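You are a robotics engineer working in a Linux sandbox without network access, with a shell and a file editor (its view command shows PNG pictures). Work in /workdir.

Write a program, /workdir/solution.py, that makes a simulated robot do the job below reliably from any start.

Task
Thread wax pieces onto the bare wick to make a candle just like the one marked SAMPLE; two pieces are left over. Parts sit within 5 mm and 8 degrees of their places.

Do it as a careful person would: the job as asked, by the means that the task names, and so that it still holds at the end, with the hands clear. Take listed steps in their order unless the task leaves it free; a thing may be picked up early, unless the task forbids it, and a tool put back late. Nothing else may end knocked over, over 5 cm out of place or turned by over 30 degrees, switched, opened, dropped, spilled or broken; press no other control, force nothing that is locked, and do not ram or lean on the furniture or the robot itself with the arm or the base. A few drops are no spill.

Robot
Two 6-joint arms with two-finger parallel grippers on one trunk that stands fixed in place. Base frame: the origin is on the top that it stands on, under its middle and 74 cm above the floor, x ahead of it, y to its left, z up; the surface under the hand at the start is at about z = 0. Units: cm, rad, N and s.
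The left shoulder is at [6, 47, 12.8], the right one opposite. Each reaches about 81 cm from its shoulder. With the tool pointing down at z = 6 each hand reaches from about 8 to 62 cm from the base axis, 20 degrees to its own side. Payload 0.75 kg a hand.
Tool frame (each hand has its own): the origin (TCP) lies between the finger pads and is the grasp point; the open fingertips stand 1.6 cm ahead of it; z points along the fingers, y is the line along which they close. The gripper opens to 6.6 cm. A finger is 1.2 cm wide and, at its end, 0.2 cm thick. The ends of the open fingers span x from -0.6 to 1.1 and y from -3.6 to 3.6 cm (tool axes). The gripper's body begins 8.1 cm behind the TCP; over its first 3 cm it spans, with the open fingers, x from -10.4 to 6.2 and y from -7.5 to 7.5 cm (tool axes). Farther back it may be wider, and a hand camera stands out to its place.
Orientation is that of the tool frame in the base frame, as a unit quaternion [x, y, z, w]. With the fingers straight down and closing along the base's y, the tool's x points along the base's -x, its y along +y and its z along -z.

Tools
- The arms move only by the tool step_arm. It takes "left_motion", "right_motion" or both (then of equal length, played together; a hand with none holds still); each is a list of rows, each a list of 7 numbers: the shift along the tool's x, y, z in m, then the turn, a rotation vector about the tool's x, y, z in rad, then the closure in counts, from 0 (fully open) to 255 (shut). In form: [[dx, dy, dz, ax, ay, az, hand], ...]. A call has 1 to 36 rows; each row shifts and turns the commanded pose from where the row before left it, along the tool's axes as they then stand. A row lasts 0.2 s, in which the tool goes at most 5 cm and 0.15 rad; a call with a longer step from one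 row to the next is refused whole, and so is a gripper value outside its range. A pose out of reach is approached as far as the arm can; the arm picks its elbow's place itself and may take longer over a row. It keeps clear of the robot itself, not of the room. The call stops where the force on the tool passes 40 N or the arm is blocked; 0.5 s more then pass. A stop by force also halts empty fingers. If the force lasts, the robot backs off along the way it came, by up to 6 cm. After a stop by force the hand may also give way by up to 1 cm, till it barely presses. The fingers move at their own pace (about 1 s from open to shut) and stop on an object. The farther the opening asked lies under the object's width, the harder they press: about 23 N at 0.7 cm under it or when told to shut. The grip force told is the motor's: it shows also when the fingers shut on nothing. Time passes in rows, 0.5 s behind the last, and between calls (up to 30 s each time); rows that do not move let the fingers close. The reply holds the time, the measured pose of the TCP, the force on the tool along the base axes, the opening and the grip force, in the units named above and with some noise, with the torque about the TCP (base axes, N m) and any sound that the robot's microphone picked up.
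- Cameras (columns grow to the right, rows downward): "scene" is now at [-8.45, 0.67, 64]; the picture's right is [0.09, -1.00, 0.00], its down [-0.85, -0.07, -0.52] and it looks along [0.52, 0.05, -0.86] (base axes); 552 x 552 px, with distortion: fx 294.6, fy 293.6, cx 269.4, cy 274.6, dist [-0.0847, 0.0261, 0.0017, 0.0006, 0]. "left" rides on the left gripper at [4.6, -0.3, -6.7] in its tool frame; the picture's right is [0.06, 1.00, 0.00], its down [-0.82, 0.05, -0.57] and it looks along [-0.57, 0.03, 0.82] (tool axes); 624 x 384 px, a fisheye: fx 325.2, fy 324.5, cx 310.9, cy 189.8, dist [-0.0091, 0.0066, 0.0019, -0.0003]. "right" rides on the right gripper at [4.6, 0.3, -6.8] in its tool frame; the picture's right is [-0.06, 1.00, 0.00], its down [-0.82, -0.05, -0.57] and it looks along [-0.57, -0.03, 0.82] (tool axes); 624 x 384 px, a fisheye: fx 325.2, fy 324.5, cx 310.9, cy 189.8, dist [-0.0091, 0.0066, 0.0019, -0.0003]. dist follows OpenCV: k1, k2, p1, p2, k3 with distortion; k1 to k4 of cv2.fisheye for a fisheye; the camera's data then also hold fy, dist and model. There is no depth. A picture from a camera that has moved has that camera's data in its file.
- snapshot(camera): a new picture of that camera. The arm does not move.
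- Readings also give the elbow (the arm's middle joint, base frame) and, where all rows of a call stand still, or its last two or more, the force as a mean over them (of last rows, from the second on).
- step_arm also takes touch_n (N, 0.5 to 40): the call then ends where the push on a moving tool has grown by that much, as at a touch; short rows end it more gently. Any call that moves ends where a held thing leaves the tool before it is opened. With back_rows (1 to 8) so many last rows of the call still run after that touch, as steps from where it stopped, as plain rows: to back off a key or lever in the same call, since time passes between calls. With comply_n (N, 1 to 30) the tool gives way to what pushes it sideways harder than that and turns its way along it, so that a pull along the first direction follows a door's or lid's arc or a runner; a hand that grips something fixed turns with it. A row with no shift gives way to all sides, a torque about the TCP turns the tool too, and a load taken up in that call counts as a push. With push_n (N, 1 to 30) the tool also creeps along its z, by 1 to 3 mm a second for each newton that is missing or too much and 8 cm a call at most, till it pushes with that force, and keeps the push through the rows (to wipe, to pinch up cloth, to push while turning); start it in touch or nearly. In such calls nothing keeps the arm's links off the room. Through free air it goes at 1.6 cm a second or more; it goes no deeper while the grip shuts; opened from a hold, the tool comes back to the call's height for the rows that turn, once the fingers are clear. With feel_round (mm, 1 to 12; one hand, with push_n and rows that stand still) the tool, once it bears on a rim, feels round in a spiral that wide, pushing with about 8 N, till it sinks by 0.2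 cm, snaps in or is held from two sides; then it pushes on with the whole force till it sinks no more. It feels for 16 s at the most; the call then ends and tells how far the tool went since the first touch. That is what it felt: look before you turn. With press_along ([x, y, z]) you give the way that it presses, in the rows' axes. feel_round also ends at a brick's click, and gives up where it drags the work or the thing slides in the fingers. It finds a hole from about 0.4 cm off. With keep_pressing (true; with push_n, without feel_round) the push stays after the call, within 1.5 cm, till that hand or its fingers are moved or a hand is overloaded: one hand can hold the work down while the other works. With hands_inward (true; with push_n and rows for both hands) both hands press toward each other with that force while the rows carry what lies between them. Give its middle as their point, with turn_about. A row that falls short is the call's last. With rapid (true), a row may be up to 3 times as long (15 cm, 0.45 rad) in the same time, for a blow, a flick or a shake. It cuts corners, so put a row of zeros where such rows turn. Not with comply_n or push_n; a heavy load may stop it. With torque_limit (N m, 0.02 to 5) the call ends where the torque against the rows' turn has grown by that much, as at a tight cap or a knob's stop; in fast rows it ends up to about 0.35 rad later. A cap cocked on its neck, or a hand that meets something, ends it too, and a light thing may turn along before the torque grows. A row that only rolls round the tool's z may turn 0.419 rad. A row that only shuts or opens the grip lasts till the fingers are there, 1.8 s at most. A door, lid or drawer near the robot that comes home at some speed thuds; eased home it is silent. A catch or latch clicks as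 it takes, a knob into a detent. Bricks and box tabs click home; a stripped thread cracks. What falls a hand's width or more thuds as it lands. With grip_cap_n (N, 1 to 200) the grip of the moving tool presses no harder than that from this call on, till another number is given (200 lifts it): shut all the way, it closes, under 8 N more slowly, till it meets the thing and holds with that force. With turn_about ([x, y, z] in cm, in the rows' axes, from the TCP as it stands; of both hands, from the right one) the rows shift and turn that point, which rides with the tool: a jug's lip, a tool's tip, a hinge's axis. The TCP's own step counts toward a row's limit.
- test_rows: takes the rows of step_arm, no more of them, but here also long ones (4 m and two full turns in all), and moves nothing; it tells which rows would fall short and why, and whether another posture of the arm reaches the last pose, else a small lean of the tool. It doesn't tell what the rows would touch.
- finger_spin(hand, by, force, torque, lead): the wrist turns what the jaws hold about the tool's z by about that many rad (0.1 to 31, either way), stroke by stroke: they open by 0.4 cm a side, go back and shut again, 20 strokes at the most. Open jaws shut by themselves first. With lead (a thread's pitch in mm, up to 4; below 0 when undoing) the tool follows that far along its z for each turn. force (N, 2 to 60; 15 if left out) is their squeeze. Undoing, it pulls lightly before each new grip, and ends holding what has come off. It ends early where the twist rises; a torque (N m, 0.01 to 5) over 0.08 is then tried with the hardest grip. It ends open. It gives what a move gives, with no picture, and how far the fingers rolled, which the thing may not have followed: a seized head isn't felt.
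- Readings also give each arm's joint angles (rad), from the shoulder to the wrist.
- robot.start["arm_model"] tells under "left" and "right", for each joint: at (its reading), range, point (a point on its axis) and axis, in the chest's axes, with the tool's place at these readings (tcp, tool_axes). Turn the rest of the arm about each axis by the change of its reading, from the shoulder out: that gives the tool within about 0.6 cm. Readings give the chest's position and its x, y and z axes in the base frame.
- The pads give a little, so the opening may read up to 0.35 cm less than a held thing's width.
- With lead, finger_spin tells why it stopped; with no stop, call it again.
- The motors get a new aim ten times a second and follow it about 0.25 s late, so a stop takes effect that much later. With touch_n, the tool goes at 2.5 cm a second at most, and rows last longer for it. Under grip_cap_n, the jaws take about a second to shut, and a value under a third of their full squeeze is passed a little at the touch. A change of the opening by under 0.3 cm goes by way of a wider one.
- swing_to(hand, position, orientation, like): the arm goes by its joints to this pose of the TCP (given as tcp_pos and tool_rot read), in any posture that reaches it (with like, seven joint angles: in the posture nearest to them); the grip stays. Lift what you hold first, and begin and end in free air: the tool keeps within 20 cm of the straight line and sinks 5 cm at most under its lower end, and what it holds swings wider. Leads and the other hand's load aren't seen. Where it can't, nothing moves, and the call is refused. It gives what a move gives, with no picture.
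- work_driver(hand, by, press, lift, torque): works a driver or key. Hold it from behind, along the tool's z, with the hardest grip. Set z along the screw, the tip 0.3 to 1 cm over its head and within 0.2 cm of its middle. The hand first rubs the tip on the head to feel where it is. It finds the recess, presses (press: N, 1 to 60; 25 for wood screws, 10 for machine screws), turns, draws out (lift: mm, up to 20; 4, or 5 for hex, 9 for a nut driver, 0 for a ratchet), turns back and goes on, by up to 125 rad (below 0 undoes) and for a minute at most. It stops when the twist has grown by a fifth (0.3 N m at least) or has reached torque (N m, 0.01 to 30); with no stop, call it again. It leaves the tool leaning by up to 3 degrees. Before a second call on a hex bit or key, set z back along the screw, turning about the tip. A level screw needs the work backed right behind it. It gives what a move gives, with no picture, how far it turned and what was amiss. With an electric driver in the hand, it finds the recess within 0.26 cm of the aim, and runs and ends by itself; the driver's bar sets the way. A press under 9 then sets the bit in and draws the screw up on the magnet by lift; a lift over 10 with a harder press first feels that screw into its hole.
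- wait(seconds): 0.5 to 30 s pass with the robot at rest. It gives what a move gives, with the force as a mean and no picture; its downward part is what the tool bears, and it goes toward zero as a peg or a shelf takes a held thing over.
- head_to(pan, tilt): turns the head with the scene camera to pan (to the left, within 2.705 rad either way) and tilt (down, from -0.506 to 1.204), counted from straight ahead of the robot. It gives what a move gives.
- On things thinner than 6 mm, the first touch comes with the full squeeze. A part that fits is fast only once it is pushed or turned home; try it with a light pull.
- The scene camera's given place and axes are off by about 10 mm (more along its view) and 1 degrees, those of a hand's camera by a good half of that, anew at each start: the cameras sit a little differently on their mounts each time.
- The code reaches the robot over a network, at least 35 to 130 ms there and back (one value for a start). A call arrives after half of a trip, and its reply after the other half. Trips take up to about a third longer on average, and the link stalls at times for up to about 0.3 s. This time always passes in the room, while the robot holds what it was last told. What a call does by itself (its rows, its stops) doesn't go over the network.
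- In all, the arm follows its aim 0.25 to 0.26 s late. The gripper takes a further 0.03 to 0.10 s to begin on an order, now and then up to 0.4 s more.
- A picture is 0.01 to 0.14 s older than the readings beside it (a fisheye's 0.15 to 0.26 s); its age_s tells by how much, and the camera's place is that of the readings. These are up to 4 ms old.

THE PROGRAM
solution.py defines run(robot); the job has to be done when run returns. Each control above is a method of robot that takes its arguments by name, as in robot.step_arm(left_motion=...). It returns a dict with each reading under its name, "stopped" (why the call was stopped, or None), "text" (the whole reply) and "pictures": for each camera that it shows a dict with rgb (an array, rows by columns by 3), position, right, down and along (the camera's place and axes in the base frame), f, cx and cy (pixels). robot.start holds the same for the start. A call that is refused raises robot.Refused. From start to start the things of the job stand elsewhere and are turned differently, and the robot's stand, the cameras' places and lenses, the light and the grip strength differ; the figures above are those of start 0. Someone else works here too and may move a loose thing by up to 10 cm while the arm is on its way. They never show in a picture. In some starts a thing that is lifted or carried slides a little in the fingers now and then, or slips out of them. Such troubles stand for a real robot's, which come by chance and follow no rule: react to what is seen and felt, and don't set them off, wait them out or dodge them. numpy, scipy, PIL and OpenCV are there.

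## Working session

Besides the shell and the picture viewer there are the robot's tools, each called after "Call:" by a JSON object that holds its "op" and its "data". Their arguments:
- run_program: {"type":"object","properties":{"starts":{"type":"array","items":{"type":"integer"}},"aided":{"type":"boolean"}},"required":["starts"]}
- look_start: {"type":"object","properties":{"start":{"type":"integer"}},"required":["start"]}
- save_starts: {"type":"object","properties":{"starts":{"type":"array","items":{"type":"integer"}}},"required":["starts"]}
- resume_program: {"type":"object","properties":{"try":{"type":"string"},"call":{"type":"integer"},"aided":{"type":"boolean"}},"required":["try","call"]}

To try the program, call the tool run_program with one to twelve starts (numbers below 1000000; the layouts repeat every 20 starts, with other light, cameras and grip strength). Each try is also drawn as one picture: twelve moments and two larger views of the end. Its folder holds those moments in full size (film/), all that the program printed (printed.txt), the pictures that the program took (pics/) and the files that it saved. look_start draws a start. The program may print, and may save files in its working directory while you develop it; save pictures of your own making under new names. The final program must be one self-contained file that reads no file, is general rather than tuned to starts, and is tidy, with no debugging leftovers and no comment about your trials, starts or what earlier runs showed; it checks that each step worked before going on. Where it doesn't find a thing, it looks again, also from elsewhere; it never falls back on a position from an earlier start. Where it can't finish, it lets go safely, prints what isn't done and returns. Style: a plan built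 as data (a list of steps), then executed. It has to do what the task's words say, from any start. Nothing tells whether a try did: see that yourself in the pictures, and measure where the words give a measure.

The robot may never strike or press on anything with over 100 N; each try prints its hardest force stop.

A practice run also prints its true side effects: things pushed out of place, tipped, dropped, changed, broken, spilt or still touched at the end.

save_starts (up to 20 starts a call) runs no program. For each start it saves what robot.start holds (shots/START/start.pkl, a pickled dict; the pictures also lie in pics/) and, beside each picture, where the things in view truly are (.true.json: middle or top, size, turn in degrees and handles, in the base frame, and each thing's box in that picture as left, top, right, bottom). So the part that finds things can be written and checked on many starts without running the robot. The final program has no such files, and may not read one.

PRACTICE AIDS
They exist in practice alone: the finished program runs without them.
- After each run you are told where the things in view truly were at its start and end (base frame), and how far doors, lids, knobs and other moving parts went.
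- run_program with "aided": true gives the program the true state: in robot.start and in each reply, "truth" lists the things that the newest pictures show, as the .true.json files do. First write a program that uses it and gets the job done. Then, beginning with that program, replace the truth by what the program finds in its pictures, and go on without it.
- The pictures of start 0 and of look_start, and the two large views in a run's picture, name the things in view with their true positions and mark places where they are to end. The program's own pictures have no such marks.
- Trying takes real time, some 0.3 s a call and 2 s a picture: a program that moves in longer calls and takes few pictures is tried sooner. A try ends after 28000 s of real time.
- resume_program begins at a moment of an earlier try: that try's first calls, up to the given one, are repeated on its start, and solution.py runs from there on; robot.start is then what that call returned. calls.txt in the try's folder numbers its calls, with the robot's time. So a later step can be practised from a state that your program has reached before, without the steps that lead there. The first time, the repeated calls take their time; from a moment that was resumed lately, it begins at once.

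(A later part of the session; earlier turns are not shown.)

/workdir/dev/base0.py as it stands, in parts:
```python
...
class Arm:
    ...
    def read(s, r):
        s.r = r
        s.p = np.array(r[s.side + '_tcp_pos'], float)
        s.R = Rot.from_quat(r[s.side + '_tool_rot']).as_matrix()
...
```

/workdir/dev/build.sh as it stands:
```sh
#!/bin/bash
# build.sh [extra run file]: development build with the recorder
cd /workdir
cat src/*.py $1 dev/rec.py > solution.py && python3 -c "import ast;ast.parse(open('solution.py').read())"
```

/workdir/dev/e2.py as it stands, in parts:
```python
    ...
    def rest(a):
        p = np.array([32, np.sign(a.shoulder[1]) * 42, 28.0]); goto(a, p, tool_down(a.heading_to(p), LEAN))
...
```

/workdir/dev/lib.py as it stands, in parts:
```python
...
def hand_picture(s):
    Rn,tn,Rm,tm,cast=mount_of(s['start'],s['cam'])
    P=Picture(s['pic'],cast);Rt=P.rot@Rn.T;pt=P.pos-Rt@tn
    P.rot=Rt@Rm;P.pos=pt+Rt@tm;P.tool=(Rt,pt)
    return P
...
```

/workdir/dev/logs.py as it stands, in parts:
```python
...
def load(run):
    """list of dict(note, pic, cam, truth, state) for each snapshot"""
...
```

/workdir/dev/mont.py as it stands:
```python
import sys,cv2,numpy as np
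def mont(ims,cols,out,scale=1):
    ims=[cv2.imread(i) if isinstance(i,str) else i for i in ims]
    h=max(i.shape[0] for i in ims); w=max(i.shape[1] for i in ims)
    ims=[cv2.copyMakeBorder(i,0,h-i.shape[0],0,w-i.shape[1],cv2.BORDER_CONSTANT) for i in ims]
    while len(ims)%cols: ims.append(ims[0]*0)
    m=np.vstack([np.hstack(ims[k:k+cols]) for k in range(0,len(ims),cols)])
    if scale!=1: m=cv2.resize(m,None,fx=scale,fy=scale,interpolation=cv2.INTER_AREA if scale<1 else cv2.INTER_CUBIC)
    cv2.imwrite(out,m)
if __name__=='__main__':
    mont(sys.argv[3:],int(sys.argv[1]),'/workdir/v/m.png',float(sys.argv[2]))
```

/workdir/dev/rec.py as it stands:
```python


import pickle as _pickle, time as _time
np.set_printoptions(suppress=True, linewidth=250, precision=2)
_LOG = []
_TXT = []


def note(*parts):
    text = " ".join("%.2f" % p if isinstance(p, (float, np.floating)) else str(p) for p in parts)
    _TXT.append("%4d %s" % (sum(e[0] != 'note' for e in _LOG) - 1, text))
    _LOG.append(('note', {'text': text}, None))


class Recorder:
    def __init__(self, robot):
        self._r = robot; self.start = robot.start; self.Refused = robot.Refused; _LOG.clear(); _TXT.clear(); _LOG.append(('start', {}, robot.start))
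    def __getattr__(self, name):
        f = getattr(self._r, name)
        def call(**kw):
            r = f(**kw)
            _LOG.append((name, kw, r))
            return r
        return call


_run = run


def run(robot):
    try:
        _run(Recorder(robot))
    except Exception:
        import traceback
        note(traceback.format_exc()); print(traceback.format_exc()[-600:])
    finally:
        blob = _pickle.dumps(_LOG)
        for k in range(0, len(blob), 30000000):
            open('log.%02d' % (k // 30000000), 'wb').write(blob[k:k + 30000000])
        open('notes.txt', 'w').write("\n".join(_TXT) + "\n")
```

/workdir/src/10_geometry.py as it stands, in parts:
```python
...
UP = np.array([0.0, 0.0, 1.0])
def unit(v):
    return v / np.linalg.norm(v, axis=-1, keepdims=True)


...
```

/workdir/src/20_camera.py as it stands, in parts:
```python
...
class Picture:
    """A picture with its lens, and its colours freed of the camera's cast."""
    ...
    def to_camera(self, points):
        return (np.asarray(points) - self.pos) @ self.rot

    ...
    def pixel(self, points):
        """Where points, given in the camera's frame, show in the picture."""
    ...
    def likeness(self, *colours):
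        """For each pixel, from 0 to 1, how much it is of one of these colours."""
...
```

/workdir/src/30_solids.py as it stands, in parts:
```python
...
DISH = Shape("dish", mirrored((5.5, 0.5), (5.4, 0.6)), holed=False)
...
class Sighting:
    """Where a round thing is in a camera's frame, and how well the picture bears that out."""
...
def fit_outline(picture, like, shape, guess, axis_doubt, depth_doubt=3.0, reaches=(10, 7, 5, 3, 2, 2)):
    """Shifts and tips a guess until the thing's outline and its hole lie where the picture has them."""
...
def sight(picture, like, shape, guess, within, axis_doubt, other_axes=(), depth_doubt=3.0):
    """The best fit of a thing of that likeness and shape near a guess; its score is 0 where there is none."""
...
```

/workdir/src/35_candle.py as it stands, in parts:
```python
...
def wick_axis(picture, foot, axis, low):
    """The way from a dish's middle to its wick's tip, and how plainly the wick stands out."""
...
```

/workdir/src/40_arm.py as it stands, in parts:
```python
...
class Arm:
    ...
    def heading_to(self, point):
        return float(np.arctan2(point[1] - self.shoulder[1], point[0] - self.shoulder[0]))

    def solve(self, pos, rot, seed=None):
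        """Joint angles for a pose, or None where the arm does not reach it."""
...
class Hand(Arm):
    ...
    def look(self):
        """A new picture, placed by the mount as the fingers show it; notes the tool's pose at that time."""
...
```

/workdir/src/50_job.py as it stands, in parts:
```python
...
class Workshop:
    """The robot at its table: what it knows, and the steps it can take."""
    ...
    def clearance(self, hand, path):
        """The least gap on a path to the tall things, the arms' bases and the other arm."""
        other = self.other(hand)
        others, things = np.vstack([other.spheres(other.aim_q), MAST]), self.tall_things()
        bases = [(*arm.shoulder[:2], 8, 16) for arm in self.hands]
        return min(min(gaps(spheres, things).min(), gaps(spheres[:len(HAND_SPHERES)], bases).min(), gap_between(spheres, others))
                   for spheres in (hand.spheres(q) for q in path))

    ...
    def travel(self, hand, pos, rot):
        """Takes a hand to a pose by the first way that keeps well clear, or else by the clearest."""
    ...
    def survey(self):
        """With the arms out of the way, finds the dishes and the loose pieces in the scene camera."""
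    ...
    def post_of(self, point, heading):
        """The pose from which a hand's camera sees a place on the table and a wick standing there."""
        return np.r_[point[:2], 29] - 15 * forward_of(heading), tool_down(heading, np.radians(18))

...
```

View /workdir/v/m.png

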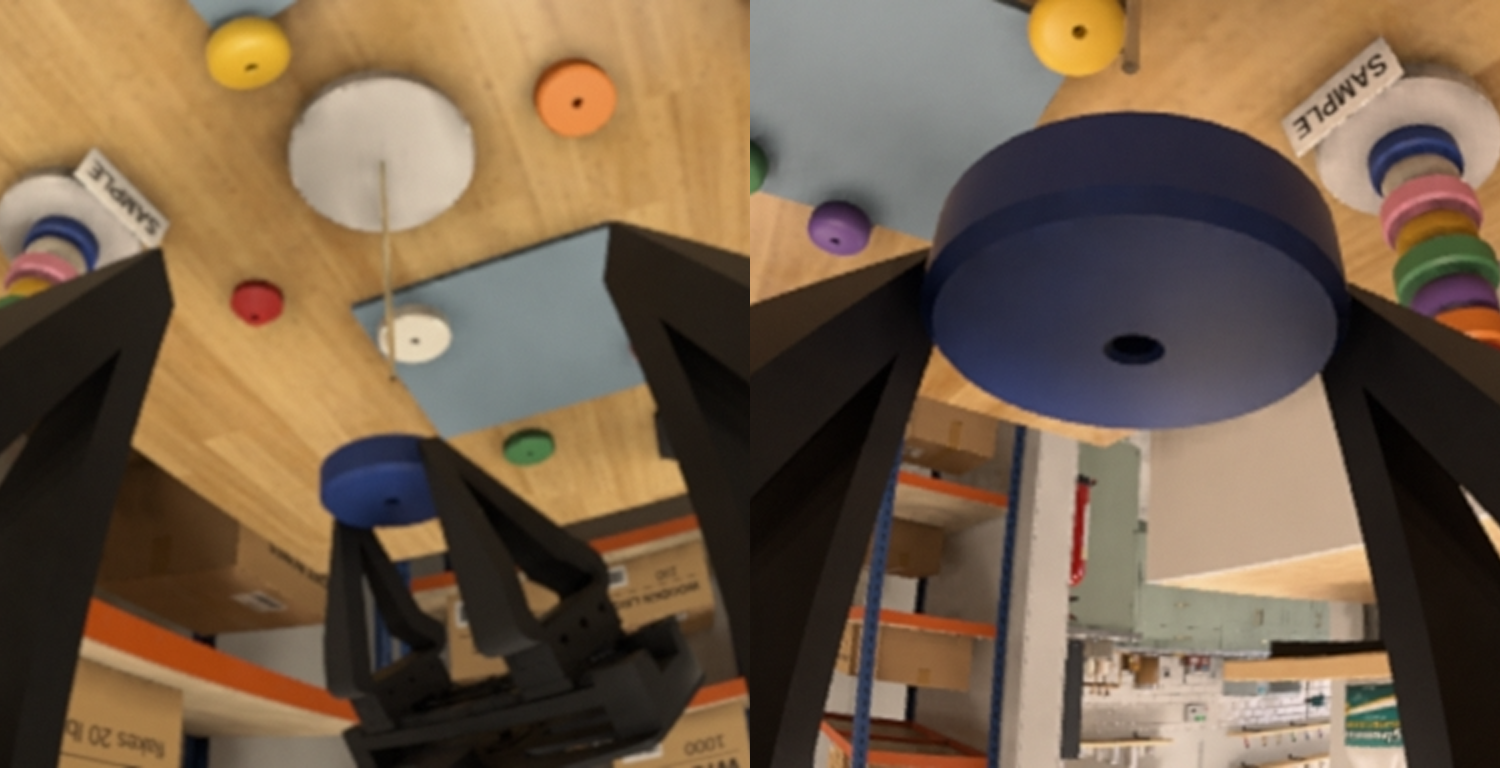

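```bash
cd /workdir && python3 - <<'E'
import re,glob,numpy as np
np.set_printoptions(suppress=True,linewidth=200,precision=2)
for d in sorted(glob.glob('runs/011_start*')):
    T=open(d+'/notes.txt').read().split('\n');last=None;out={'left':[],'right':[]};tips={'left':[],'right':[]}
    for l in T:
        if ' travel ' in l: last=l.split()[2]
        if '  dish ' in l and 'wick' in l:
            v=[float(x) for x in re.findall(r'-?\d+\.?\d*',l[l.index('['):])]
            out[last].append('%d,%d'%(round(v[3]*100),round(v[4]*100)))
        if ' measure ' in l: tz=re.findall(r'-?\d+\.?\d*',l)[-1]
        if '== let_go' in l: tips['left' if last=='right' else 'right'].append(tz)
    print(d[9:],'L',' '.join(out['left']),'| R',' '.join(out['right']),'| tips',tips)
E
grep -h "lowering ended" runs/011_start11/notes.txt; grep "come down" runs/011_start11/notes.txt | awk '$1>140 && $1<260' | cut -c1-90 | head -30; grep -h "TROUBLE" runs/009_start5/notes.txt runs/009_start2/notes.txt | cut -c1-330
```

```text
start1 L -5,3 -4,2 -2,4 -4,1 -5,2 -4,1 | R -4,0 -4,-2 -4,-1 -5,-1 | tips {'left': ['17.46', '17.67', '17.31'], 'right': ['17.86', '17.82', '17.83', '17.7', '17.88']}
start10 L 3,-1 1,-2 4,1 1,-1 1,-1 1,-1 | R -3,-4 -3,-4 -3,-4 -3,-5 | tips {'left': ['17.62', '17.62', '17.43'], 'right': ['18.14', '18.28', '18.36', '18.34', '18.18']}
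start11 L -1,6 -6,15 -5,14 -1,5 0,6 | R -2,-7 -2,-7 -2,-7 -2,-6 -2,-5 -2,-6 | tips {'left': ['18.11', '18.22', '18.13', '17.9', '18.13'], 'right': ['16.29', '17.99', '18.21']}
start3 L -1,-4 0,-4 0,-3 | R -1,-1 -1,-2 -1,-2 -1,-2 -1,-1 -1,-2 -1,-2 | tips {'left': ['17.03', '17.01', '17.08', '17.12', '17.07', '16.86'], 'right': ['17.83', '17.8']}
start5 L -3,0 -3,2 | R -5,1 -6,1 | tips {'left': ['17.51'], 'right': ['17.46']}
start6 L 9,-16 4,0 3,-2 3,-1 4,-1 4,-2 | R 4,-7 4,-7 5,-7 5,-7 4,-7 | tips {'left': ['17.73', '17.66', '17.73', '17.66'], 'right': ['18.31', '18.39', '18.3', '18.38']}
start8 L -3,-1 | R -2,-2 -5,-11 -4,-9 -7,-14 -2,-4 | tips {'left': ['16.', '17.56'], 'right': []}
start9 L 8,-3 6,2 9,-3 4,6 | R 0,5 0,3 -2,0 0,4 0,4 -1,3 | tips {'left': ['18.23', '17.69', '18.16', '18.14', '17.83'], 'right': ['17.99', '18.44', '17.27']}
 166   lowering ended the right arm fell short (stopped in row 10 (right hand): the force on the tool changed by as much as was asked; the commanded pose now lies on the row's line, as far along as the tool got)
 151   come down 0 [ 0.22 -0.08 -0.56] lag [ -6.   1.  11.   3. -13.  -4.] [-1  1  1 -1 -1
 152   come down 0 [0.04 0.02 0.09] lag [ -8.   2.  12.   9. -12.  -7.] [-1  1  1 -1 -1 -1
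 155   come down 0 [-0.6   0.42  1.  ] lag [-19.  15.  17.   3.  -1.  -7.] [-1  1  1 -1 -1
 156   come down 1 [ 0.1  -0.26 -0.71] lag [-15.   8.   9.   3.  -6. -11.] [-1  1  1 -1 -1
 157   come down 2 [ 0.19 -0.12 -0.28] lag [-12.   2.  13.   5. -16. -11.] [-1  1  1 -1 -1
 179   come down 0 [ 0.05  0.01 -0.02] lag [-1. 12.  7. -1. -4.  8.] [-1  1  1  1 -1 -1]
 190   come down 0 [ 0.13  0.36 -0.22] lag [-6. 18. -5.  7. -2.  0.] [-1  1  1 -1 -1  1]
 191   come down 0 [ 0.04 -0.   -0.05] lag [-5. 17. -6.  5. -1.  6.] [-1  1  1 -1 -1  1]
 194   come down 0 [-0.04 -0.02  0.14] lag [-6. 18. -3.  7. -4.  2.] [-1  1  1 -1 -1  1]
 195   come down 1 [ 0.04 -0.01  0.01] lag [-5. 19. -5.  5. -0.  3.] [-1  1  1 -1 -1  1]
 217   come down 0 [ 0.1  -0.01 -0.07] lag [-5. 11.  6. -5.  1.  6.] [-1  1  1  1 -1 -1]
 228   come down 0 [ 0.21 -0.06 -0.36] lag [ -4. -17.   6.  -5.  -3.  -1.] [-1 -1  1 -1 -1
 229   come down 0 [ 0.05  0.   -0.06] lag [ -3. -18.   8.  -5.  -6.   1.] [-1 -1  1 -1 -1
 251   come down 0 [ 0.33 -0.07 -0.12] lag [-1. 13.  3.  3.  6.  9.] [-1  1  1  1 -1 -1]
 252   come down 1 [-0.15  0.02 -0.02] lag [-4. 12.  3.  3.  6.  5.] [-1  1  1  1 -1 -1]
  73 TROUBLE thread the watching camera does not find the white bead
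  89 TROUBLE thread the watching camera does not find the white bead
 111 TROUBLE thread the watching camera does not find the white bead
 127 TROUBLE thread the watching camera does not find the white bead
 159 TROUBLE get_clear the left arm stopped short (held back)
 218 TROUBLE thread the watching camera does not find the yellow bead
 228 TROUBLE thread the watching camera does not find the yellow bead
 315 TROUBLE thread the wick does not show under the piece
 325 TROUBLE thread the wick does not show under the piece
 335 TROUBLE thread the wick does not show under the piece
 338 TROUBLE get_clear the right arm stopped short (stopped in row 21 (right hand): the held thing left the tool; the commanded pose is now the measured one)
 358 TROUBLE thread the watching camera does not find the purple bead
 368 TROUBLE thread the watching camera does not find the purple bead
 378 TROUBLE thread the watching camera does not find the purple bead
 388 TROUBLE thread the watching camera does not find the purple bead
  21 TROUBLE reach_for the right arm stopped short (held back)
  39 TROUBLE reach_for the right arm stopped short (held back)
 301 TROUBLE thread the wick does not show under the piece
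 321 TROUBLE thread the wick does not show under the piece
 341 TROUBLE thread the wick does not show under the piece
 394 TROUBLE thread the watching camera does not find the red cone
 408 TROUBLE thread the watching camera does not find the red cone
 434 TROUBLE thread the watching camera does not find the red cone
 450 TROUBLE thread the watching camera does not find the red cone
 473 TROUBLE thread the watching camera does not find the red cone
 488 TROUBLE thread the watching camera does not find the red cone
 503 TROUBLE thread the watching camera does not find the red cone
 513 TROUBLE thread the watching camera does not find the red cone
```

```bash
cd /workdir && cat > dev/e7.py <<'E'


def run(robot):
    w = Workshop(robot)
    w.survey()
    for hand in w.hands:
        for swing in np.radians([0, -48, -36, -24, -12, 12, 24, 36, 48]):
            pose = w.post_of(w.dish, hand.heading_to(w.dish) + swing)
            q = hand.solve(*pose)
            if q is None or w.clearance(hand, [q]) < 2.5:
                continue
            try:
                w.travel(hand, *pose)
                hand.look()
                note("post", hand.side, np.degrees(swing), w.dish)
            except Trouble as t:
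                note("TROUBLE", t)
        w.rest()
E
dev/build.sh dev/e7.py
```

```text
(no output)
```

Call:
{"op": "run_program", "data": {"starts": [6,7,8,9,11,13,14,15,17,19], "aided": true}}

```text
start 6: the program ran to its end; ended at 54 s after 41 calls; force stops 0; side effects: none; picture: runs/013_start6/film.png
truly, at the start (base frame, cm): wick dish middle [23.2, 0.0, 8.9], turned -119.0 degrees; blue wax disc middle [36.4, 8.4, 0.8], turned -75.0 degrees; white wax bead middle [9.1, 4.8, 1.1], turned 150.0 degrees; pink wax disc middle [29.9, 30.1, 1.7], turned -38.0 degrees; yellow wax bead middle [26.2, -36.9, 1.1], turned -174.0 degrees; green wax disc middle [3.8, 25.8, 0.8], turned -131.0 degrees; purple wax bead middle [30.6, -26.9, 2.0], turned -175.0 degrees; orange wax disc middle [6.9, -14.4, 0.8], turned 166.0 degrees; red wax cone middle [12.2, -2.8, 1.1], turned 2.0 degrees; sample candle middle [44.1, -18.6, 8.9], turned -90.0 degrees; green wax bead middle [15.1, -27.4, 2.0], turned -90.0 degrees; colour board middle [21.5, -21.0, 0.5], turned -90.0 degrees; wax board middle [21.5, 21.0, 0.5], turned -90.0 degrees; white wax disc middle [27.9, 14.6, 1.7], turned -90.0 degrees
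truly, at the end (base frame, cm): wick dish middle [23.2, 0.0, 8.9], turned -119.0 degrees; blue wax disc middle [36.4, 8.4, 0.8], turned -75.0 degrees; white wax bead middle [9.1, 4.8, 1.1], turned 150.0 degrees; pink wax disc middle [29.9, 30.1, 1.7], turned -38.0 degrees; yellow wax bead middle [26.2, -36.9, 1.1], turned -174.0 degrees; green wax disc middle [3.8, 25.8, 0.8], turned -131.0 degrees; purple wax bead middle [30.6, -26.9, 2.0], turned -175.0 degrees; orange wax disc middle [6.9, -14.4, 0.8], turned 166.0 degrees; red wax cone middle [12.2, -2.8, 1.1], turned 2.0 degrees; green wax bead middle [15.1, -27.4, 2.0], turned -90.0 degrees; sample candle middle [44.1, -18.6, 8.9], turned -90.0 degrees; colour board middle [21.5, -21.0, 0.5], turned -90.0 degrees; wax board middle [21.5, 21.0, 0.5], turned -90.0 degrees; white wax disc middle [27.9, 14.6, 1.7], turned -90.0 degrees

start 7: the program ran to its end; ended at 57 s after 41 calls; force stops 0; side effects: none; picture: runs/013_start7/film.png
truly, at the start (base frame, cm): wick dish middle [27.5, 3.6, 8.9], turned -92.0 degrees; blue wax disc middle [10.6, -5.5, 0.8], turned -104.0 degrees; white wax bead middle [9.3, 25.5, 1.1], turned -168.0 degrees; pink wax disc middle [36.6, 31.0, 1.7], turned -175.0 degrees; yellow wax bead middle [36.1, -14.7, 2.0], turned 175.0 degrees; green wax disc middle [23.6, 34.6, 1.7], turned 25.0 degrees; purple wax bead middle [27.7, -23.6, 2.0], turned -105.0 degrees; orange wax disc middle [44.2, -20.3, 0.8], turned -63.0 degrees; red wax cone middle [11.9, 12.2, 1.1], turned 153.0 degrees; colour board middle [26.5, -16.0, 0.5], turned -90.0 degrees; white wax disc middle [34.5, 20.2, 1.7], turned -86.0 degrees; green wax bead middle [20.1, -22.4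, 2.0], turned -90.0 degrees; wax board middle [27.6, 26.1, 0.5], turned -86.0 degrees; sample candle middle [49.0, 0.4, 8.9], turned -110.0 degrees
truly, at the end (base frame, cm): wick dish middle [27.5, 3.6, 8.9], turned -92.0 degrees; blue wax disc middle [10.6, -5.5, 0.8], turned -104.0 degrees; white wax bead middle [9.3, 25.5, 1.1], turned -168.0 degrees; pink wax disc middle [36.6, 31.0, 1.7], turned -175.0 degrees; yellow wax bead middle [36.1, -14.7, 2.0], turned 175.0 degrees; green wax disc middle [23.6, 34.6, 1.7], turned 25.0 degrees; purple wax bead middle [27.7, -23.6, 2.0], turned -105.0 degrees; orange wax disc middle [44.2, -20.3, 0.8], turned -63.0 degrees; red wax cone middle [11.9, 12.2, 1.1], turned 153.0 degrees; wax board middle [27.6, 26.1, 0.5], turned -86.0 degrees; white wax disc middle [34.5, 20.2, 1.7], turned -86.0 degrees; green wax bead middle [20.1, -22.4, 2.0], turned -90.0 degrees; colour board middle [26.5, -16.0, 0.5], turned -90.0 degrees

start 8: the program ran to its end; ended at 55 s after 41 calls; force stops 0; side effects: none; picture: runs/013_start8/film.png
truly, at the start (base frame, cm): wick dish middle [28.7, 4.5, 8.9], turned -5.0 degrees; blue wax disc middle [18.2, 16.5, 1.7], turned 54.0 degrees; white wax bead middle [4.8, 28.3, 1.1], turned 147.0 degrees; pink wax disc middle [14.7, 29.3, 1.3], turned -174.0 degrees; yellow wax bead middle [31.9, -5.2, 1.7], turned -8.0 degrees; green wax disc middle [29.3, 41.6, 0.8], turned -177.0 degrees; purple wax bead middle [26.5, -26.6, 2.0], turned 178.0 degrees; orange wax disc middle [16.7, 5.3, 0.8], turned -91.0 degrees; red wax cone middle [42.4, 12.3, 1.1], turned 140.0 degrees; white wax disc middle [32.9, 19.6, 1.7], turned -90.0 degrees; wax board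 middle [26.5, 26.0, 0.5], turned -90.0 degrees; colour board middle [24.2, -16.9, 0.5], turned -84.0 degrees; sample candle middle [49.9, -0.2, 8.9], turned -86.0 degrees; green wax bead middle [18.5, -23.9, 2.0], turned -84.0 degrees
truly, at the end (base frame, cm): wick dish middle [28.7, 4.5, 8.9], turned -5.0 degrees; blue wax disc middle [18.2, 16.5, 1.7], turned 54.0 degrees; white wax bead middle [4.8, 28.3, 1.1], turned 147.0 degrees; pink wax disc middle [14.7, 29.3, 1.3], turned -174.0 degrees; yellow wax bead middle [31.9, -5.2, 1.7], turned -8.0 degrees; green wax disc middle [29.3, 41.6, 0.8], turned -177.0 degrees; purple wax bead middle [26.5, -26.6, 2.0], turned 178.0 degrees; orange wax disc middle [16.7, 5.3, 0.8], turned -91.0 degrees; red wax cone middle [42.4, 12.3, 1.1], turned 140.0 degrees; wax board middle [26.5, 26.0, 0.5], turned -90.0 degrees; green wax bead middle [18.5, -23.9, 2.0], turned -84.0 degrees; white wax disc middle [32.9, 19.6, 1.7], turned -90.0 degrees; colour board middle [24.2, -16.9, 0.5], turned -84.0 degrees

start 9: the program ran to its end; ended at 59 s after 41 calls; force stops 0; side effects: none; picture: runs/013_start9/film.png
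truly, at the start (base frame, cm): wick dish middle [29.8, -1.4, 8.9], turned -112.0 degrees; blue wax disc middle [28.4, 14.3, 1.7], turned 173.0 degrees; white wax bead middle [15.2, 28.9, 1.1], turned 102.0 degrees; pink wax disc middle [48.3, 15.8, 0.8], turned 65.0 degrees; yellow wax bead middle [35.7, -24.6, 2.0], turned 147.0 degrees; green wax disc middle [7.4, 20.5, 0.8], turned -147.0 degrees; purple wax bead middle [27.0, -36.9, 1.1], turned 51.0 degrees; orange wax disc middle [42.8, -20.8, 1.3], turned 2.0 degrees; red wax cone middle [15.3, 0.6, 1.1], turned 105.0 degrees; white wax disc middle [37.9, 14.6, 1.7], turned -90.0 degrees; wax board middle [31.5, 21.0, 0.5], turned -90.0 degrees; green wax bead middle [25.1, -27.4, 2.0], turned -90.0 degrees; colour board middle [31.5, -21.0, 0.5], turned -90.0 degrees; sample candle middle [56.0, -15.0, 8.9], turned -96.0 degrees
truly, at the end (base frame, cm): wick dish middle [29.8, -1.4, 8.9], turned -112.0 degrees; blue wax disc middle [28.4, 14.3, 1.7], turned 173.0 degrees; white wax bead middle [15.2, 28.9, 1.1], turned 102.0 degrees; pink wax disc middle [48.3, 15.8, 0.8], turned 65.0 degrees; yellow wax bead middle [35.7, -24.6, 2.0], turned 147.0 degrees; green wax disc middle [7.4, 20.5, 0.8], turned -147.0 degrees; purple wax bead middle [27.0, -36.9, 1.1], turned 51.0 degrees; orange wax disc middle [42.8, -20.8, 1.3], turned 2.0 degrees; red wax cone middle [15.3, 0.6, 1.1], turned 105.0 degrees; green wax bead middle [25.1, -27.4, 2.0], turned -90.0 degrees; colour board middle [31.5, -21.0, 0.5], turned -90.0 degrees; wax board middle [31.5, 21.0, 0.5], turned -90.0 degrees; white wax disc middle [37.9, 14.6, 1.7], turned -90.0 degrees; sample candle middle [56.0, -15.0, 8.9], turned -96.0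 degrees

start 11: the program ran to its end; ended at 59 s after 41 calls; force stops 0; side effects: none; picture: runs/013_start11/film.png
truly, at the start (base frame, cm): wick dish middle [27.1, 4.0, 8.9], turned -9.0 degrees; blue wax disc middle [13.6, 5.8, 0.8], turned -5.0 degrees; white wax bead middle [40.9, 18.2, 1.1], turned -94.0 degrees; pink wax disc middle [29.5, 33.3, 1.7], turned -36.0 degrees; yellow wax bead middle [29.9, -26.9, 1.7], turned 47.0 degrees; green wax disc middle [18.1, 34.1, 1.7], turned -56.0 degrees; purple wax bead middle [18.7, -15.4, 2.0], turned -30.0 degrees; orange wax disc middle [7.4, -11.5, 0.8], turned 11.0 degrees; red wax cone middle [10.9, 17.6, 1.1], turned 153.0 degrees; colour board middle [26.5, -16.0, 0.5], turned -90.0 degrees; green wax bead middle [20.1, -22.4, 2.0], turned -90.0 degrees; white wax disc middle [33.1, 17.8, 1.7], turned -90.0 degrees; sample candle middle [50.1, -5.0, 8.9], turned -98.0 degrees; wax board middle [26.7, 24.2, 0.5], turned -90.0 degrees
truly, at the end (base frame, cm): wick dish middle [27.1, 4.0, 8.9], turned -9.0 degrees; blue wax disc middle [13.6, 5.8, 0.8], turned -5.0 degrees; white wax bead middle [40.9, 18.2, 1.1], turned -94.0 degrees; pink wax disc middle [29.5, 33.3, 1.7], turned -36.0 degrees; yellow wax bead middle [29.9, -26.9, 1.7], turned 47.0 degrees; green wax disc middle [18.1, 34.1, 1.7], turned -56.0 degrees; purple wax bead middle [18.7, -15.4, 2.0], turned -30.0 degrees; orange wax disc middle [7.4, -11.5, 0.8], turned 11.0 degrees; red wax cone middle [10.9, 17.6, 1.1], turned 153.0 degrees; wax board middle [26.7, 24.2, 0.5], turned -90.0 degrees; green wax bead middle [20.1, -22.4, 2.0], turned -90.0 degrees; white wax disc middle [33.1, 17.8,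 1.7], turned -90.0 degrees; colour board middle [26.5, -16.0, 0.5], turned -90.0 degrees

start 13: the program ran to its end; ended at 56 s after 41 calls; force stops 0; side effects: none; picture: runs/013_start13/film.png
truly, at the start (base frame, cm): wick dish middle [22.7, -4.6, 8.9], turned -161.0 degrees; blue wax disc middle [40.7, -42.4, 0.8], turned 149.0 degrees; white wax bead middle [8.6, -16.9, 1.1], turned 176.0 degrees; pink wax disc middle [15.5, 26.7, 1.4], turned 132.0 degrees; yellow wax bead middle [32.3, -27.8, 2.0], turned -164.0 degrees; green wax disc middle [15.4, 9.7, 1.4], turned 69.0 degrees; purple wax bead middle [15.7, -22.0, 1.7], turned 28.0 degrees; orange wax disc middle [36.1, -4.0, 0.8], turned 94.0 degrees; red wax cone middle [1.5, 13.7, 1.1], turned 160.0 degrees; green wax bead middle [20.1, -32.4, 2.0], turned -90.0 degrees; colour board middle [26.5, -26.0, 0.5], turned -90.0 degrees; sample candle middle [50.4, -16.5, 8.9], turned -107.0 degrees; wax board middle [26.5, 16.0, 0.5], turned -90.0 degrees
truly, at the end (base frame, cm): wick dish middle [22.7, -4.6, 8.9], turned -161.0 degrees; blue wax disc middle [40.7, -42.4, 0.8], turned 149.0 degrees; white wax bead middle [8.6, -16.9, 1.1], turned 176.0 degrees; pink wax disc middle [15.5, 26.7, 1.4], turned 132.0 degrees; yellow wax bead middle [32.3, -27.8, 2.0], turned -164.0 degrees; green wax disc middle [15.4, 9.7, 1.4], turned 69.0 degrees; purple wax bead middle [15.7, -22.0, 1.7], turned 28.0 degrees; orange wax disc middle [36.1, -4.0, 0.8], turned 94.0 degrees; red wax cone middle [1.5, 13.7, 1.1], turned 160.0 degrees; green wax bead middle [20.1, -32.4, 2.0], turned -90.0 degrees; colour board middle [26.5, -26.0, 0.5], turned -90.0 degrees; wax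 board middle [26.5, 16.0, 0.5], turned -90.0 degrees; sample candle middle [50.4, -16.5, 8.9], turned -107.0 degrees; white wax disc middle [32.9, 9.6, 1.7], turned -90.0 degrees

start 14: the program ran to its end; ended at 59 s after 41 calls; force stops 0; side effects: none; picture: runs/013_start14/film.png
truly, at the start (base frame, cm): wick dish middle [29.4, -7.0, 8.9], turned -109.0 degrees; blue wax disc middle [43.3, -37.0, 0.8], turned 132.0 degrees; white wax bead middle [19.8, 15.9, 2.0], turned 104.0 degrees; pink wax disc middle [45.4, 23.3, 0.8], turned -20.0 degrees; yellow wax bead middle [9.1, -7.6, 1.1], turned -151.0 degrees; green wax disc middle [29.8, 32.8, 0.8], turned -87.0 degrees; purple wax bead middle [28.6, -24.0, 2.0], turned -56.0 degrees; orange wax disc middle [14.5, -0.3, 0.8], turned -177.0 degrees; red wax cone middle [32.6, 21.8, 2.0], turned -134.0 degrees; white wax disc middle [32.9, 9.6, 1.7], turned -90.0 degrees; wax board middle [26.5, 16.0, 0.5], turned -90.0 degrees; sample candle middle [48.8, -22.9, 8.9], turned -58.0 degrees; colour board middle [25.7, -27.5, 0.5], turned -89.0 degrees; green wax bead middle [19.4, -34.0, 2.0], turned -89.0 degrees
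truly, at the end (base frame, cm): wick dish middle [29.4, -7.0, 8.9], turned -109.0 degrees; blue wax disc middle [43.3, -37.0, 0.8], turned 132.0 degrees; white wax bead middle [19.8, 15.9, 2.0], turned 104.0 degrees; pink wax disc middle [45.4, 23.3, 0.8], turned -20.0 degrees; yellow wax bead middle [9.1, -7.6, 1.1], turned -151.0 degrees; green wax disc middle [29.8, 32.8, 0.8], turned -87.0 degrees; purple wax bead middle [28.6, -24.0, 2.0], turned -56.0 degrees; orange wax disc middle [14.5, -0.3, 0.8], turned -177.0 degrees; red wax cone middle [32.6, 21.8, 2.0], turned -134.0 degrees; green wax bead middle [19.4, -34.0, 2.0], turned -89.0 degrees; colour board middle [25.7, -27.5, 0.5], turned -89.0 degrees; sample candle middle [48.8, -22.9, 8.9], turned -58.0 degrees; wax board middle [26.5, 16.0, 0.5], turned -90.0 degrees; white wax disc middle [32.9, 9.6, 1.7], turned -90.0 degrees

start 15: the program ran to its end; ended at 59 s after 41 calls; force stops 0; side effects: none; picture: runs/013_start15/film.png
truly, at the start (base frame, cm): wick dish middle [28.0, 3.5, 8.9], turned 48.0 degrees; blue wax disc middle [30.6, -14.3, 1.7], turned 75.0 degrees; white wax bead middle [12.3, 10.3, 1.1], turned -30.0 degrees; pink wax disc middle [37.4, 41.8, 0.8], turned 140.0 degrees; yellow wax bead middle [6.4, -8.4, 1.1], turned 23.0 degrees; green wax disc middle [21.3, 42.3, 0.8], turned 35.0 degrees; purple wax bead middle [23.6, -32.1, 1.1], turned 157.0 degrees; orange wax disc middle [43.1, 7.1, 0.8], turned 79.0 degrees; red wax cone middle [50.1, 27.7, 1.1], turned -140.0 degrees; white wax disc middle [31.2, 20.7, 1.7], turned -89.0 degrees; colour board middle [25.3, -16.5, 0.5], turned -88.0 degrees; sample candle middle [51.0, -6.6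, 8.9], turned -73.0 degrees; wax board middle [24.7, 27.0, 0.5], turned -89.0 degrees; green wax bead middle [19.2, -23.1, 2.0], turned -88.0 degrees
truly, at the end (base frame, cm): wick dish middle [28.0, 3.5, 8.9], turned 48.0 degrees; blue wax disc middle [30.6, -14.3, 1.7], turned 75.0 degrees; white wax bead middle [12.3, 10.3, 1.1], turned -30.0 degrees; pink wax disc middle [37.4, 41.8, 0.8], turned 140.0 degrees; yellow wax bead middle [6.4, -8.4, 1.1], turned 23.0 degrees; green wax disc middle [21.3, 42.3, 0.8], turned 35.0 degrees; purple wax bead middle [23.6, -32.1, 1.1], turned 157.0 degrees; orange wax disc middle [43.1, 7.1, 0.8], turned 79.0 degrees; red wax cone middle [50.1, 27.7, 1.1], turned -140.0 degrees; wax board middle [24.7, 27.0, 0.5], turned -89.0 degrees; white wax disc middle [31.2, 20.7, 1.7], turned -89.0 degrees; green wax bead middle [19.2, -23.1, 2.0], turned -88.0 degrees; colour board middle [25.3, -16.5, 0.5], turned -88.0 degrees

start 17: the program ran to its end; ended at 58 s after 41 calls; force stops 0; side effects: none; picture: runs/013_start17/film.png
truly, at the start (base frame, cm): wick dish middle [33.3, -0.3, 8.9], turned -30.0 degrees; blue wax disc middle [46.6, 4.3, 0.8], turned 34.0 degrees; white wax bead middle [28.0, -15.8, 2.0], turned 171.0 degrees; pink wax disc middle [14.9, 7.7, 0.8], turned -72.0 degrees; yellow wax bead middle [38.6, -14.2, 2.0], turned -14.0 degrees; green wax disc middle [28.3, 16.4, 1.7], turned 41.0 degrees; purple wax bead middle [32.4, -38.3, 1.1], turned 100.0 degrees; orange wax disc middle [40.1, -35.6, 0.8], turned 50.0 degrees; red wax cone middle [46.9, 26.0, 1.1], turned -97.0 degrees; colour board middle [31.5, -21.0, 0.5], turned -90.0 degrees; white wax disc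 middle [38.6, 15.9, 1.7], turned -90.0 degrees; green wax bead middle [25.1, -27.4, 2.0], turned -90.0 degrees; sample candle middle [53.9, -11.2, 8.9], turned -76.0 degrees; wax board middle [32.2, 22.3, 0.5], turned -90.0 degrees
truly, at the end (base frame, cm): wick dish middle [33.3, -0.3, 8.9], turned -30.0 degrees; blue wax disc middle [46.6, 4.3, 0.8], turned 34.0 degrees; white wax bead middle [28.0, -15.8, 2.0], turned 171.0 degrees; pink wax disc middle [14.9, 7.7, 0.8], turned -72.0 degrees; yellow wax bead middle [38.6, -14.2, 2.0], turned -14.0 degrees; green wax disc middle [28.3, 16.4, 1.7], turned 41.0 degrees; purple wax bead middle [32.4, -38.3, 1.1], turned 100.0 degrees; orange wax disc middle [40.1, -35.6, 0.8], turned 50.0 degrees; red wax cone middle [46.9, 26.0, 1.1], turned -97.0 degrees; green wax bead middle [25.1, -27.4, 2.0], turned -90.0 degrees; wax board middle [32.2, 22.3, 0.5], turned -90.0 degrees; colour board middle [31.5, -21.0, 0.5], turned -90.0 degrees; white wax disc middle [38.6, 15.9, 1.7], turned -90.0 degrees; sample candle middle [53.9, -11.2, 8.9], turned -76.0 degrees

start 19: the program ran to its end; ended at 58 s after 41 calls; force stops 0; side effects: none; picture: runs/013_start19/film.png
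truly, at the start (base frame, cm): wick dish middle [23.4, 2.2, 8.9], turned -77.0 degrees; blue wax disc middle [24.6, -37.0, 0.8], turned 137.0 degrees; white wax bead middle [1.3, 29.8, 1.1], turned 150.0 degrees; pink wax disc middle [43.1, 11.4, 0.8], turned 18.0 degrees; yellow wax bead middle [25.2, -20.2, 2.0], turned -90.0 degrees; green wax disc middle [41.8, 3.7, 0.8], turned 90.0 degrees; purple wax bead middle [45.5, -25.0, 1.1], turned 117.0 degrees; orange wax disc middle [10.1, -7.1, 0.8], turned 117.0 degrees; red wax cone middle [12.7, 9.7, 1.1], turned -171.0 degrees; white wax disc middle [32.9, 14.6, 1.7], turned -90.0 degrees; sample candle middle [47.8, -12.9, 8.9], turned -78.0 degrees; wax board middle [26.5, 21.0, 0.5], turned -90.0 degrees; colour board middle [25.2, -20.2, 0.5], turned -90.0 degrees; green wax bead middle [18.7, -26.6, 2.0], turned -90.0 degrees
truly, at the end (base frame, cm): wick dish middle [23.4, 2.2, 8.9], turned -77.0 degrees; blue wax disc middle [24.6, -37.0, 0.8], turned 137.0 degrees; white wax bead middle [1.3, 29.8, 1.1], turned 150.0 degrees; pink wax disc middle [43.1, 11.4, 0.8], turned 18.0 degrees; yellow wax bead middle [25.2, -20.2, 2.0], turned -90.0 degrees; green wax disc middle [41.8, 3.7, 0.8], turned 90.0 degrees; purple wax bead middle [45.5, -25.0, 1.1], turned 117.0 degrees; orange wax disc middle [10.1, -7.1, 0.8], turned 117.0 degrees; red wax cone middle [12.7, 9.7, 1.1], turned -171.0 degrees; green wax bead middle [18.7, -26.6, 2.0], turned -90.0 degrees; wax board middle [26.5, 21.0, 0.5], turned -90.0 degrees; colour board middle [25.2, -20.2, 0.5], turned -90.0 degrees; white wax disc middle [32.9, 14.6, 1.7], turned -90.0 degrees; sample candle middle [47.8, -12.9, 8.9], turned -78.0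 degrees
```

```bash
cd /workdir/dev && cat > t23.py <<'E'
from logs import *; from lib import *
import re
D=[]
for st in (6,7,8,9,11,13,14,15,17,19):
    run='013_start%d'%st
    for s in load(run):
        if s['cam']=='scene' or not s['after']: continue
        v=[float(x) for x in re.findall(r'-?\d+\.?\d*',s['after'][0])]
        P=hand_picture(s)
        like=P.likeness('white')
        d=sight(P,like,DISH,Sighting(P.to_camera(v[1:4]),UP@P.rot),7,0.3)
        d2=fit_outline(P,like,DISH,d,0.3,reaches=(3,2,2,2))
        ax,plain=wick_axis(P,d2.centre,UP@P.rot,0.9)
        D.append(dict(st=st,cam=s['cam'],swing=v[0],pic=s['pic'],cast=P.cast,rot=P.rot,pos=P.pos,dish=d2.centre,daxis=d2.axis,score=d2.score,ax=ax,plain=plain))
pickle.dump(D,open('/tmp/wicks.pkl','wb'))
for st in (6,7,8,9,11,13,14,15,17,19):
  for cam in ('left','right'):
    L=sorted([d for d in D if d['st']==st and d['cam']==cam],key=lambda d:d['swing'])
    print(st,cam[0],'w',' '.join('%3d,%3d'%tuple((100*d['rot']@d['ax'])[:2].round()) for d in L))
    print(st,cam[0],'d',' '.join('%3d,%3d'%tuple((100*d['rot']@d['daxis'])[:2].round()) for d in L))
E
time python3 t23.py
```

```text
6 l w   6,  3   6,  4   5,  3   5,  2   9,-15   5, -2   3, -2   3, -3   3, -3
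6 l d   2, -5   3, -6   4, -7   5, -7   5,  1   3,  1   3, -2   3, -2   2, -3
6 r w   3, -6   3, -7   3, -7   5, -7   5, -6   4, -6   3, -6   3, -5   3, -6
6 r d  12, -3  12, -1  10,  0   3, -8   4, -8   3, -8   3, -8   3, -8   0,  0
7 l w  -2,  2  -2,  3  -3,  3  -4,  2  -2, -2  -4,  2  -3,  1  -4,  2  14, -4
7 l d  -5, -6  -4, -6  -3, -7  -1, -6  -4,  4  -5,  3  -6,  3  -5,  1  -4,  2
7 r w   0, -2   0, -3   1, -3   1, -4  11, 17   3, -2   3, -2   3, -3   3, -3
7 r d  10,  0   9,  2   9,  3   8,  4   2, -3   2, -3   2, -4   1,  5   1,  4
8 l w   0,  2  -1,  2  -2,  1  -3,  1  -3, -1  -4,  0  -4, -1  -4, -2  -3, -2
8 l d  -3, -8  -3, -8  -2, -8   0, -8  -3,  1  -5,  1  -5,  0  -5, -1  -6, -3
8 r w  -3, -3  -2, -3  -2, -3  -2, -3  -1, -3   0, -1   0, -2   0, -2   0,  0
8 r d  -3, -4  -3, -3  -3, -3  -3, -2  -2, -2  -2, -1   1,  7   0,  7  -1,  7
9 l w   4,  8   4,  7   4,  7   4,  4  10, -6  -2, 12  15, -5   9,  0   4,  2
9 l d   1,  1   3, -2   4,  0   5,  8   4,  7   3,  5   3,  4   2,  3   4,  2
9 r w  -2,  3  -2,  3  -2,  3  -1,  4   0,  5   1,  5   2,  5   2,  6   3,  5
9 r d  -3,  3  -3,  4  -2,  4  -1,  4  -1,  4   0,  6   1,  5   3,  4   1, 13
11 l w   1,  5   0,  6  -1,  6  -1,  6  -1,  6  -2,  7   0,  5  -2,  5  -5,  5
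11 l d  -3, -2  -1, -3   0, -2   2, -2   3, -1   4, -1  -2,  5   6,  1   7,  2
11 r w  -3, -7  -3, -7  -3, -7  -2, -7  -2, -6  -2, -5  -2, -4  -2, -3  -1, -2
11 r d  -4, -7  -4, -7  -3, -7  -3, -8  -3, -7  -2, -6  -1, -6  -1, -6   0, -5
13 l w   7, 10   7, 11   6, 10   6,  9  11, -6   6,  7   5,  7   4,  6  10,  3
13 l d   1,  0   3,  0   5, -1   6,  0   9,  0  11,  0  11,  1  13,  1  14,  1
13 r w -10, -1  -9, -1  -9,  0  -8,  1  -7,  3  -6,  4  -5,  5  -4,  6  -3,  6
13 r d -10,  0 -10,  0  -9,  0  -9,  1  -8,  2  -6,  4  -4,  4  -4,  5  -4,  5
14 l w   1,  5   1,  6   0,  7   0,  6   1,  4  11,-11   0,  4  -3,  5   0,  3
14 l d  -2, -2  -1, -3   0, -4   1, -3   0,  6   0,  5   0,  5   0,  4  -1,  3
14 r w  -1, -1   0, -1   0, -1   0, -1   0, -2   1, -1   1,  0   1, -1   2, -1
14 r d  -2, -1  -2, -1  -1, -2  -1, -1  -1, -2   0, -2   0, -2   1, -2   2, -2
15 l w  -3,  0  -4,  1  -5,  1  -5,  0  -5,  1  -7,  4  -8,  4  -5,  2  -6,  2
15 l d  -6, -9  -5,-10  -4, -8  -6,  3  -6,  3  -6,  3  -7,  3  -8,  3  -6,  3
15 r w   4,  4   4,  4   4,  3   4,  3   4,  2   4,  1   4,  1   4,  1   4,  0
15 r d   2,  4   2,  3   3,  3   2,  3   3,  2   4,  0   4,  0   4, -2   3,  6
17 l w   0, -1   0,  0   0,  0  -1, -1  -2, -2  -2, -3  -3, -3  -4, -4  -4, -4
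17 l d  -3, -8  -1, -9   0,-10   1,-10   1,-11  -4, -3   3, -9   5, -8   6, -7
17 r w  -5, -3  -5, -3  -5, -3  -5, -3  -4, -2  -4, -1  -4,  0  -3,  1  -3,  1
17 r d  -7, -3  -6, -3  -6, -2  -5, -2  -5, -3  -4, -2  -3, -2  -3, -2  -2,  0
19 l w   0, -1   0, -1  -1,  0  -1, -9  -4, -1  -4, -2   4,-10  -4, -3  -6, -3
19 l d  -4, -9  -3,-10  -3,-11  -2,-10   0,-10   0, -9   2, -8  -6, -2   3, -5
19 r w   0,  2   0,  1   1,  0   1, -1   2, -2   2, -1   3, -2   3, -2   4, -5
19 r d  10,  7   9,  8   8,  8   7,  8   5,  9   3, -2   3, -3   2, -5   0,  4
real	0m21.551s
user	0m21.431s
sys	0m0.260s
```

```bash
cd /workdir/dev && cat > t24.py <<'E'
from logs import *; from lib import *
D=pickle.load(open('/tmp/wicks.pkl','rb'))
def pic(d):
    P=Picture(d['pic'],d['cast']);P.rot=d['rot'];P.pos=d['pos'];return P
if __name__=='__main__':
  rows=[]
  for st,cam in ((6,'left'),(7,'left'),(9,'left'),(13,'left'),(15,'left'),(19,'left'),(7,'right')):
    L=sorted([d for d in D if d['st']==st and d['cam']==cam],key=lambda d:d['swing'])
    med=unit(np.median([d['rot']@d['ax'] for d in L],axis=0));ims=[]
    for d in L:
        P=pic(d);m=P.pixel(d['dish']+17*(med@P.rot));k=3
        M=np.array([[k,0,75-k*m[0]],[0,k,90-k*m[1]]])
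        im=cv2.warpAffine(P.rgb[:,:,::-1].astype(np.uint8),M,(150,150),flags=cv2.INTER_CUBIC)
        p=M@[*P.pixel(d['dish']+17*d['ax']),1];cv2.line(im,(0,int(p[1])),(25,int(p[1])),(0,0,255),1)
        ims.append(im)
    rows.append(np.hstack(ims))
  cv2.imwrite('/workdir/v/m.png',np.vstack(rows))
E
python3 t24.py
```

```text
(no output)
```

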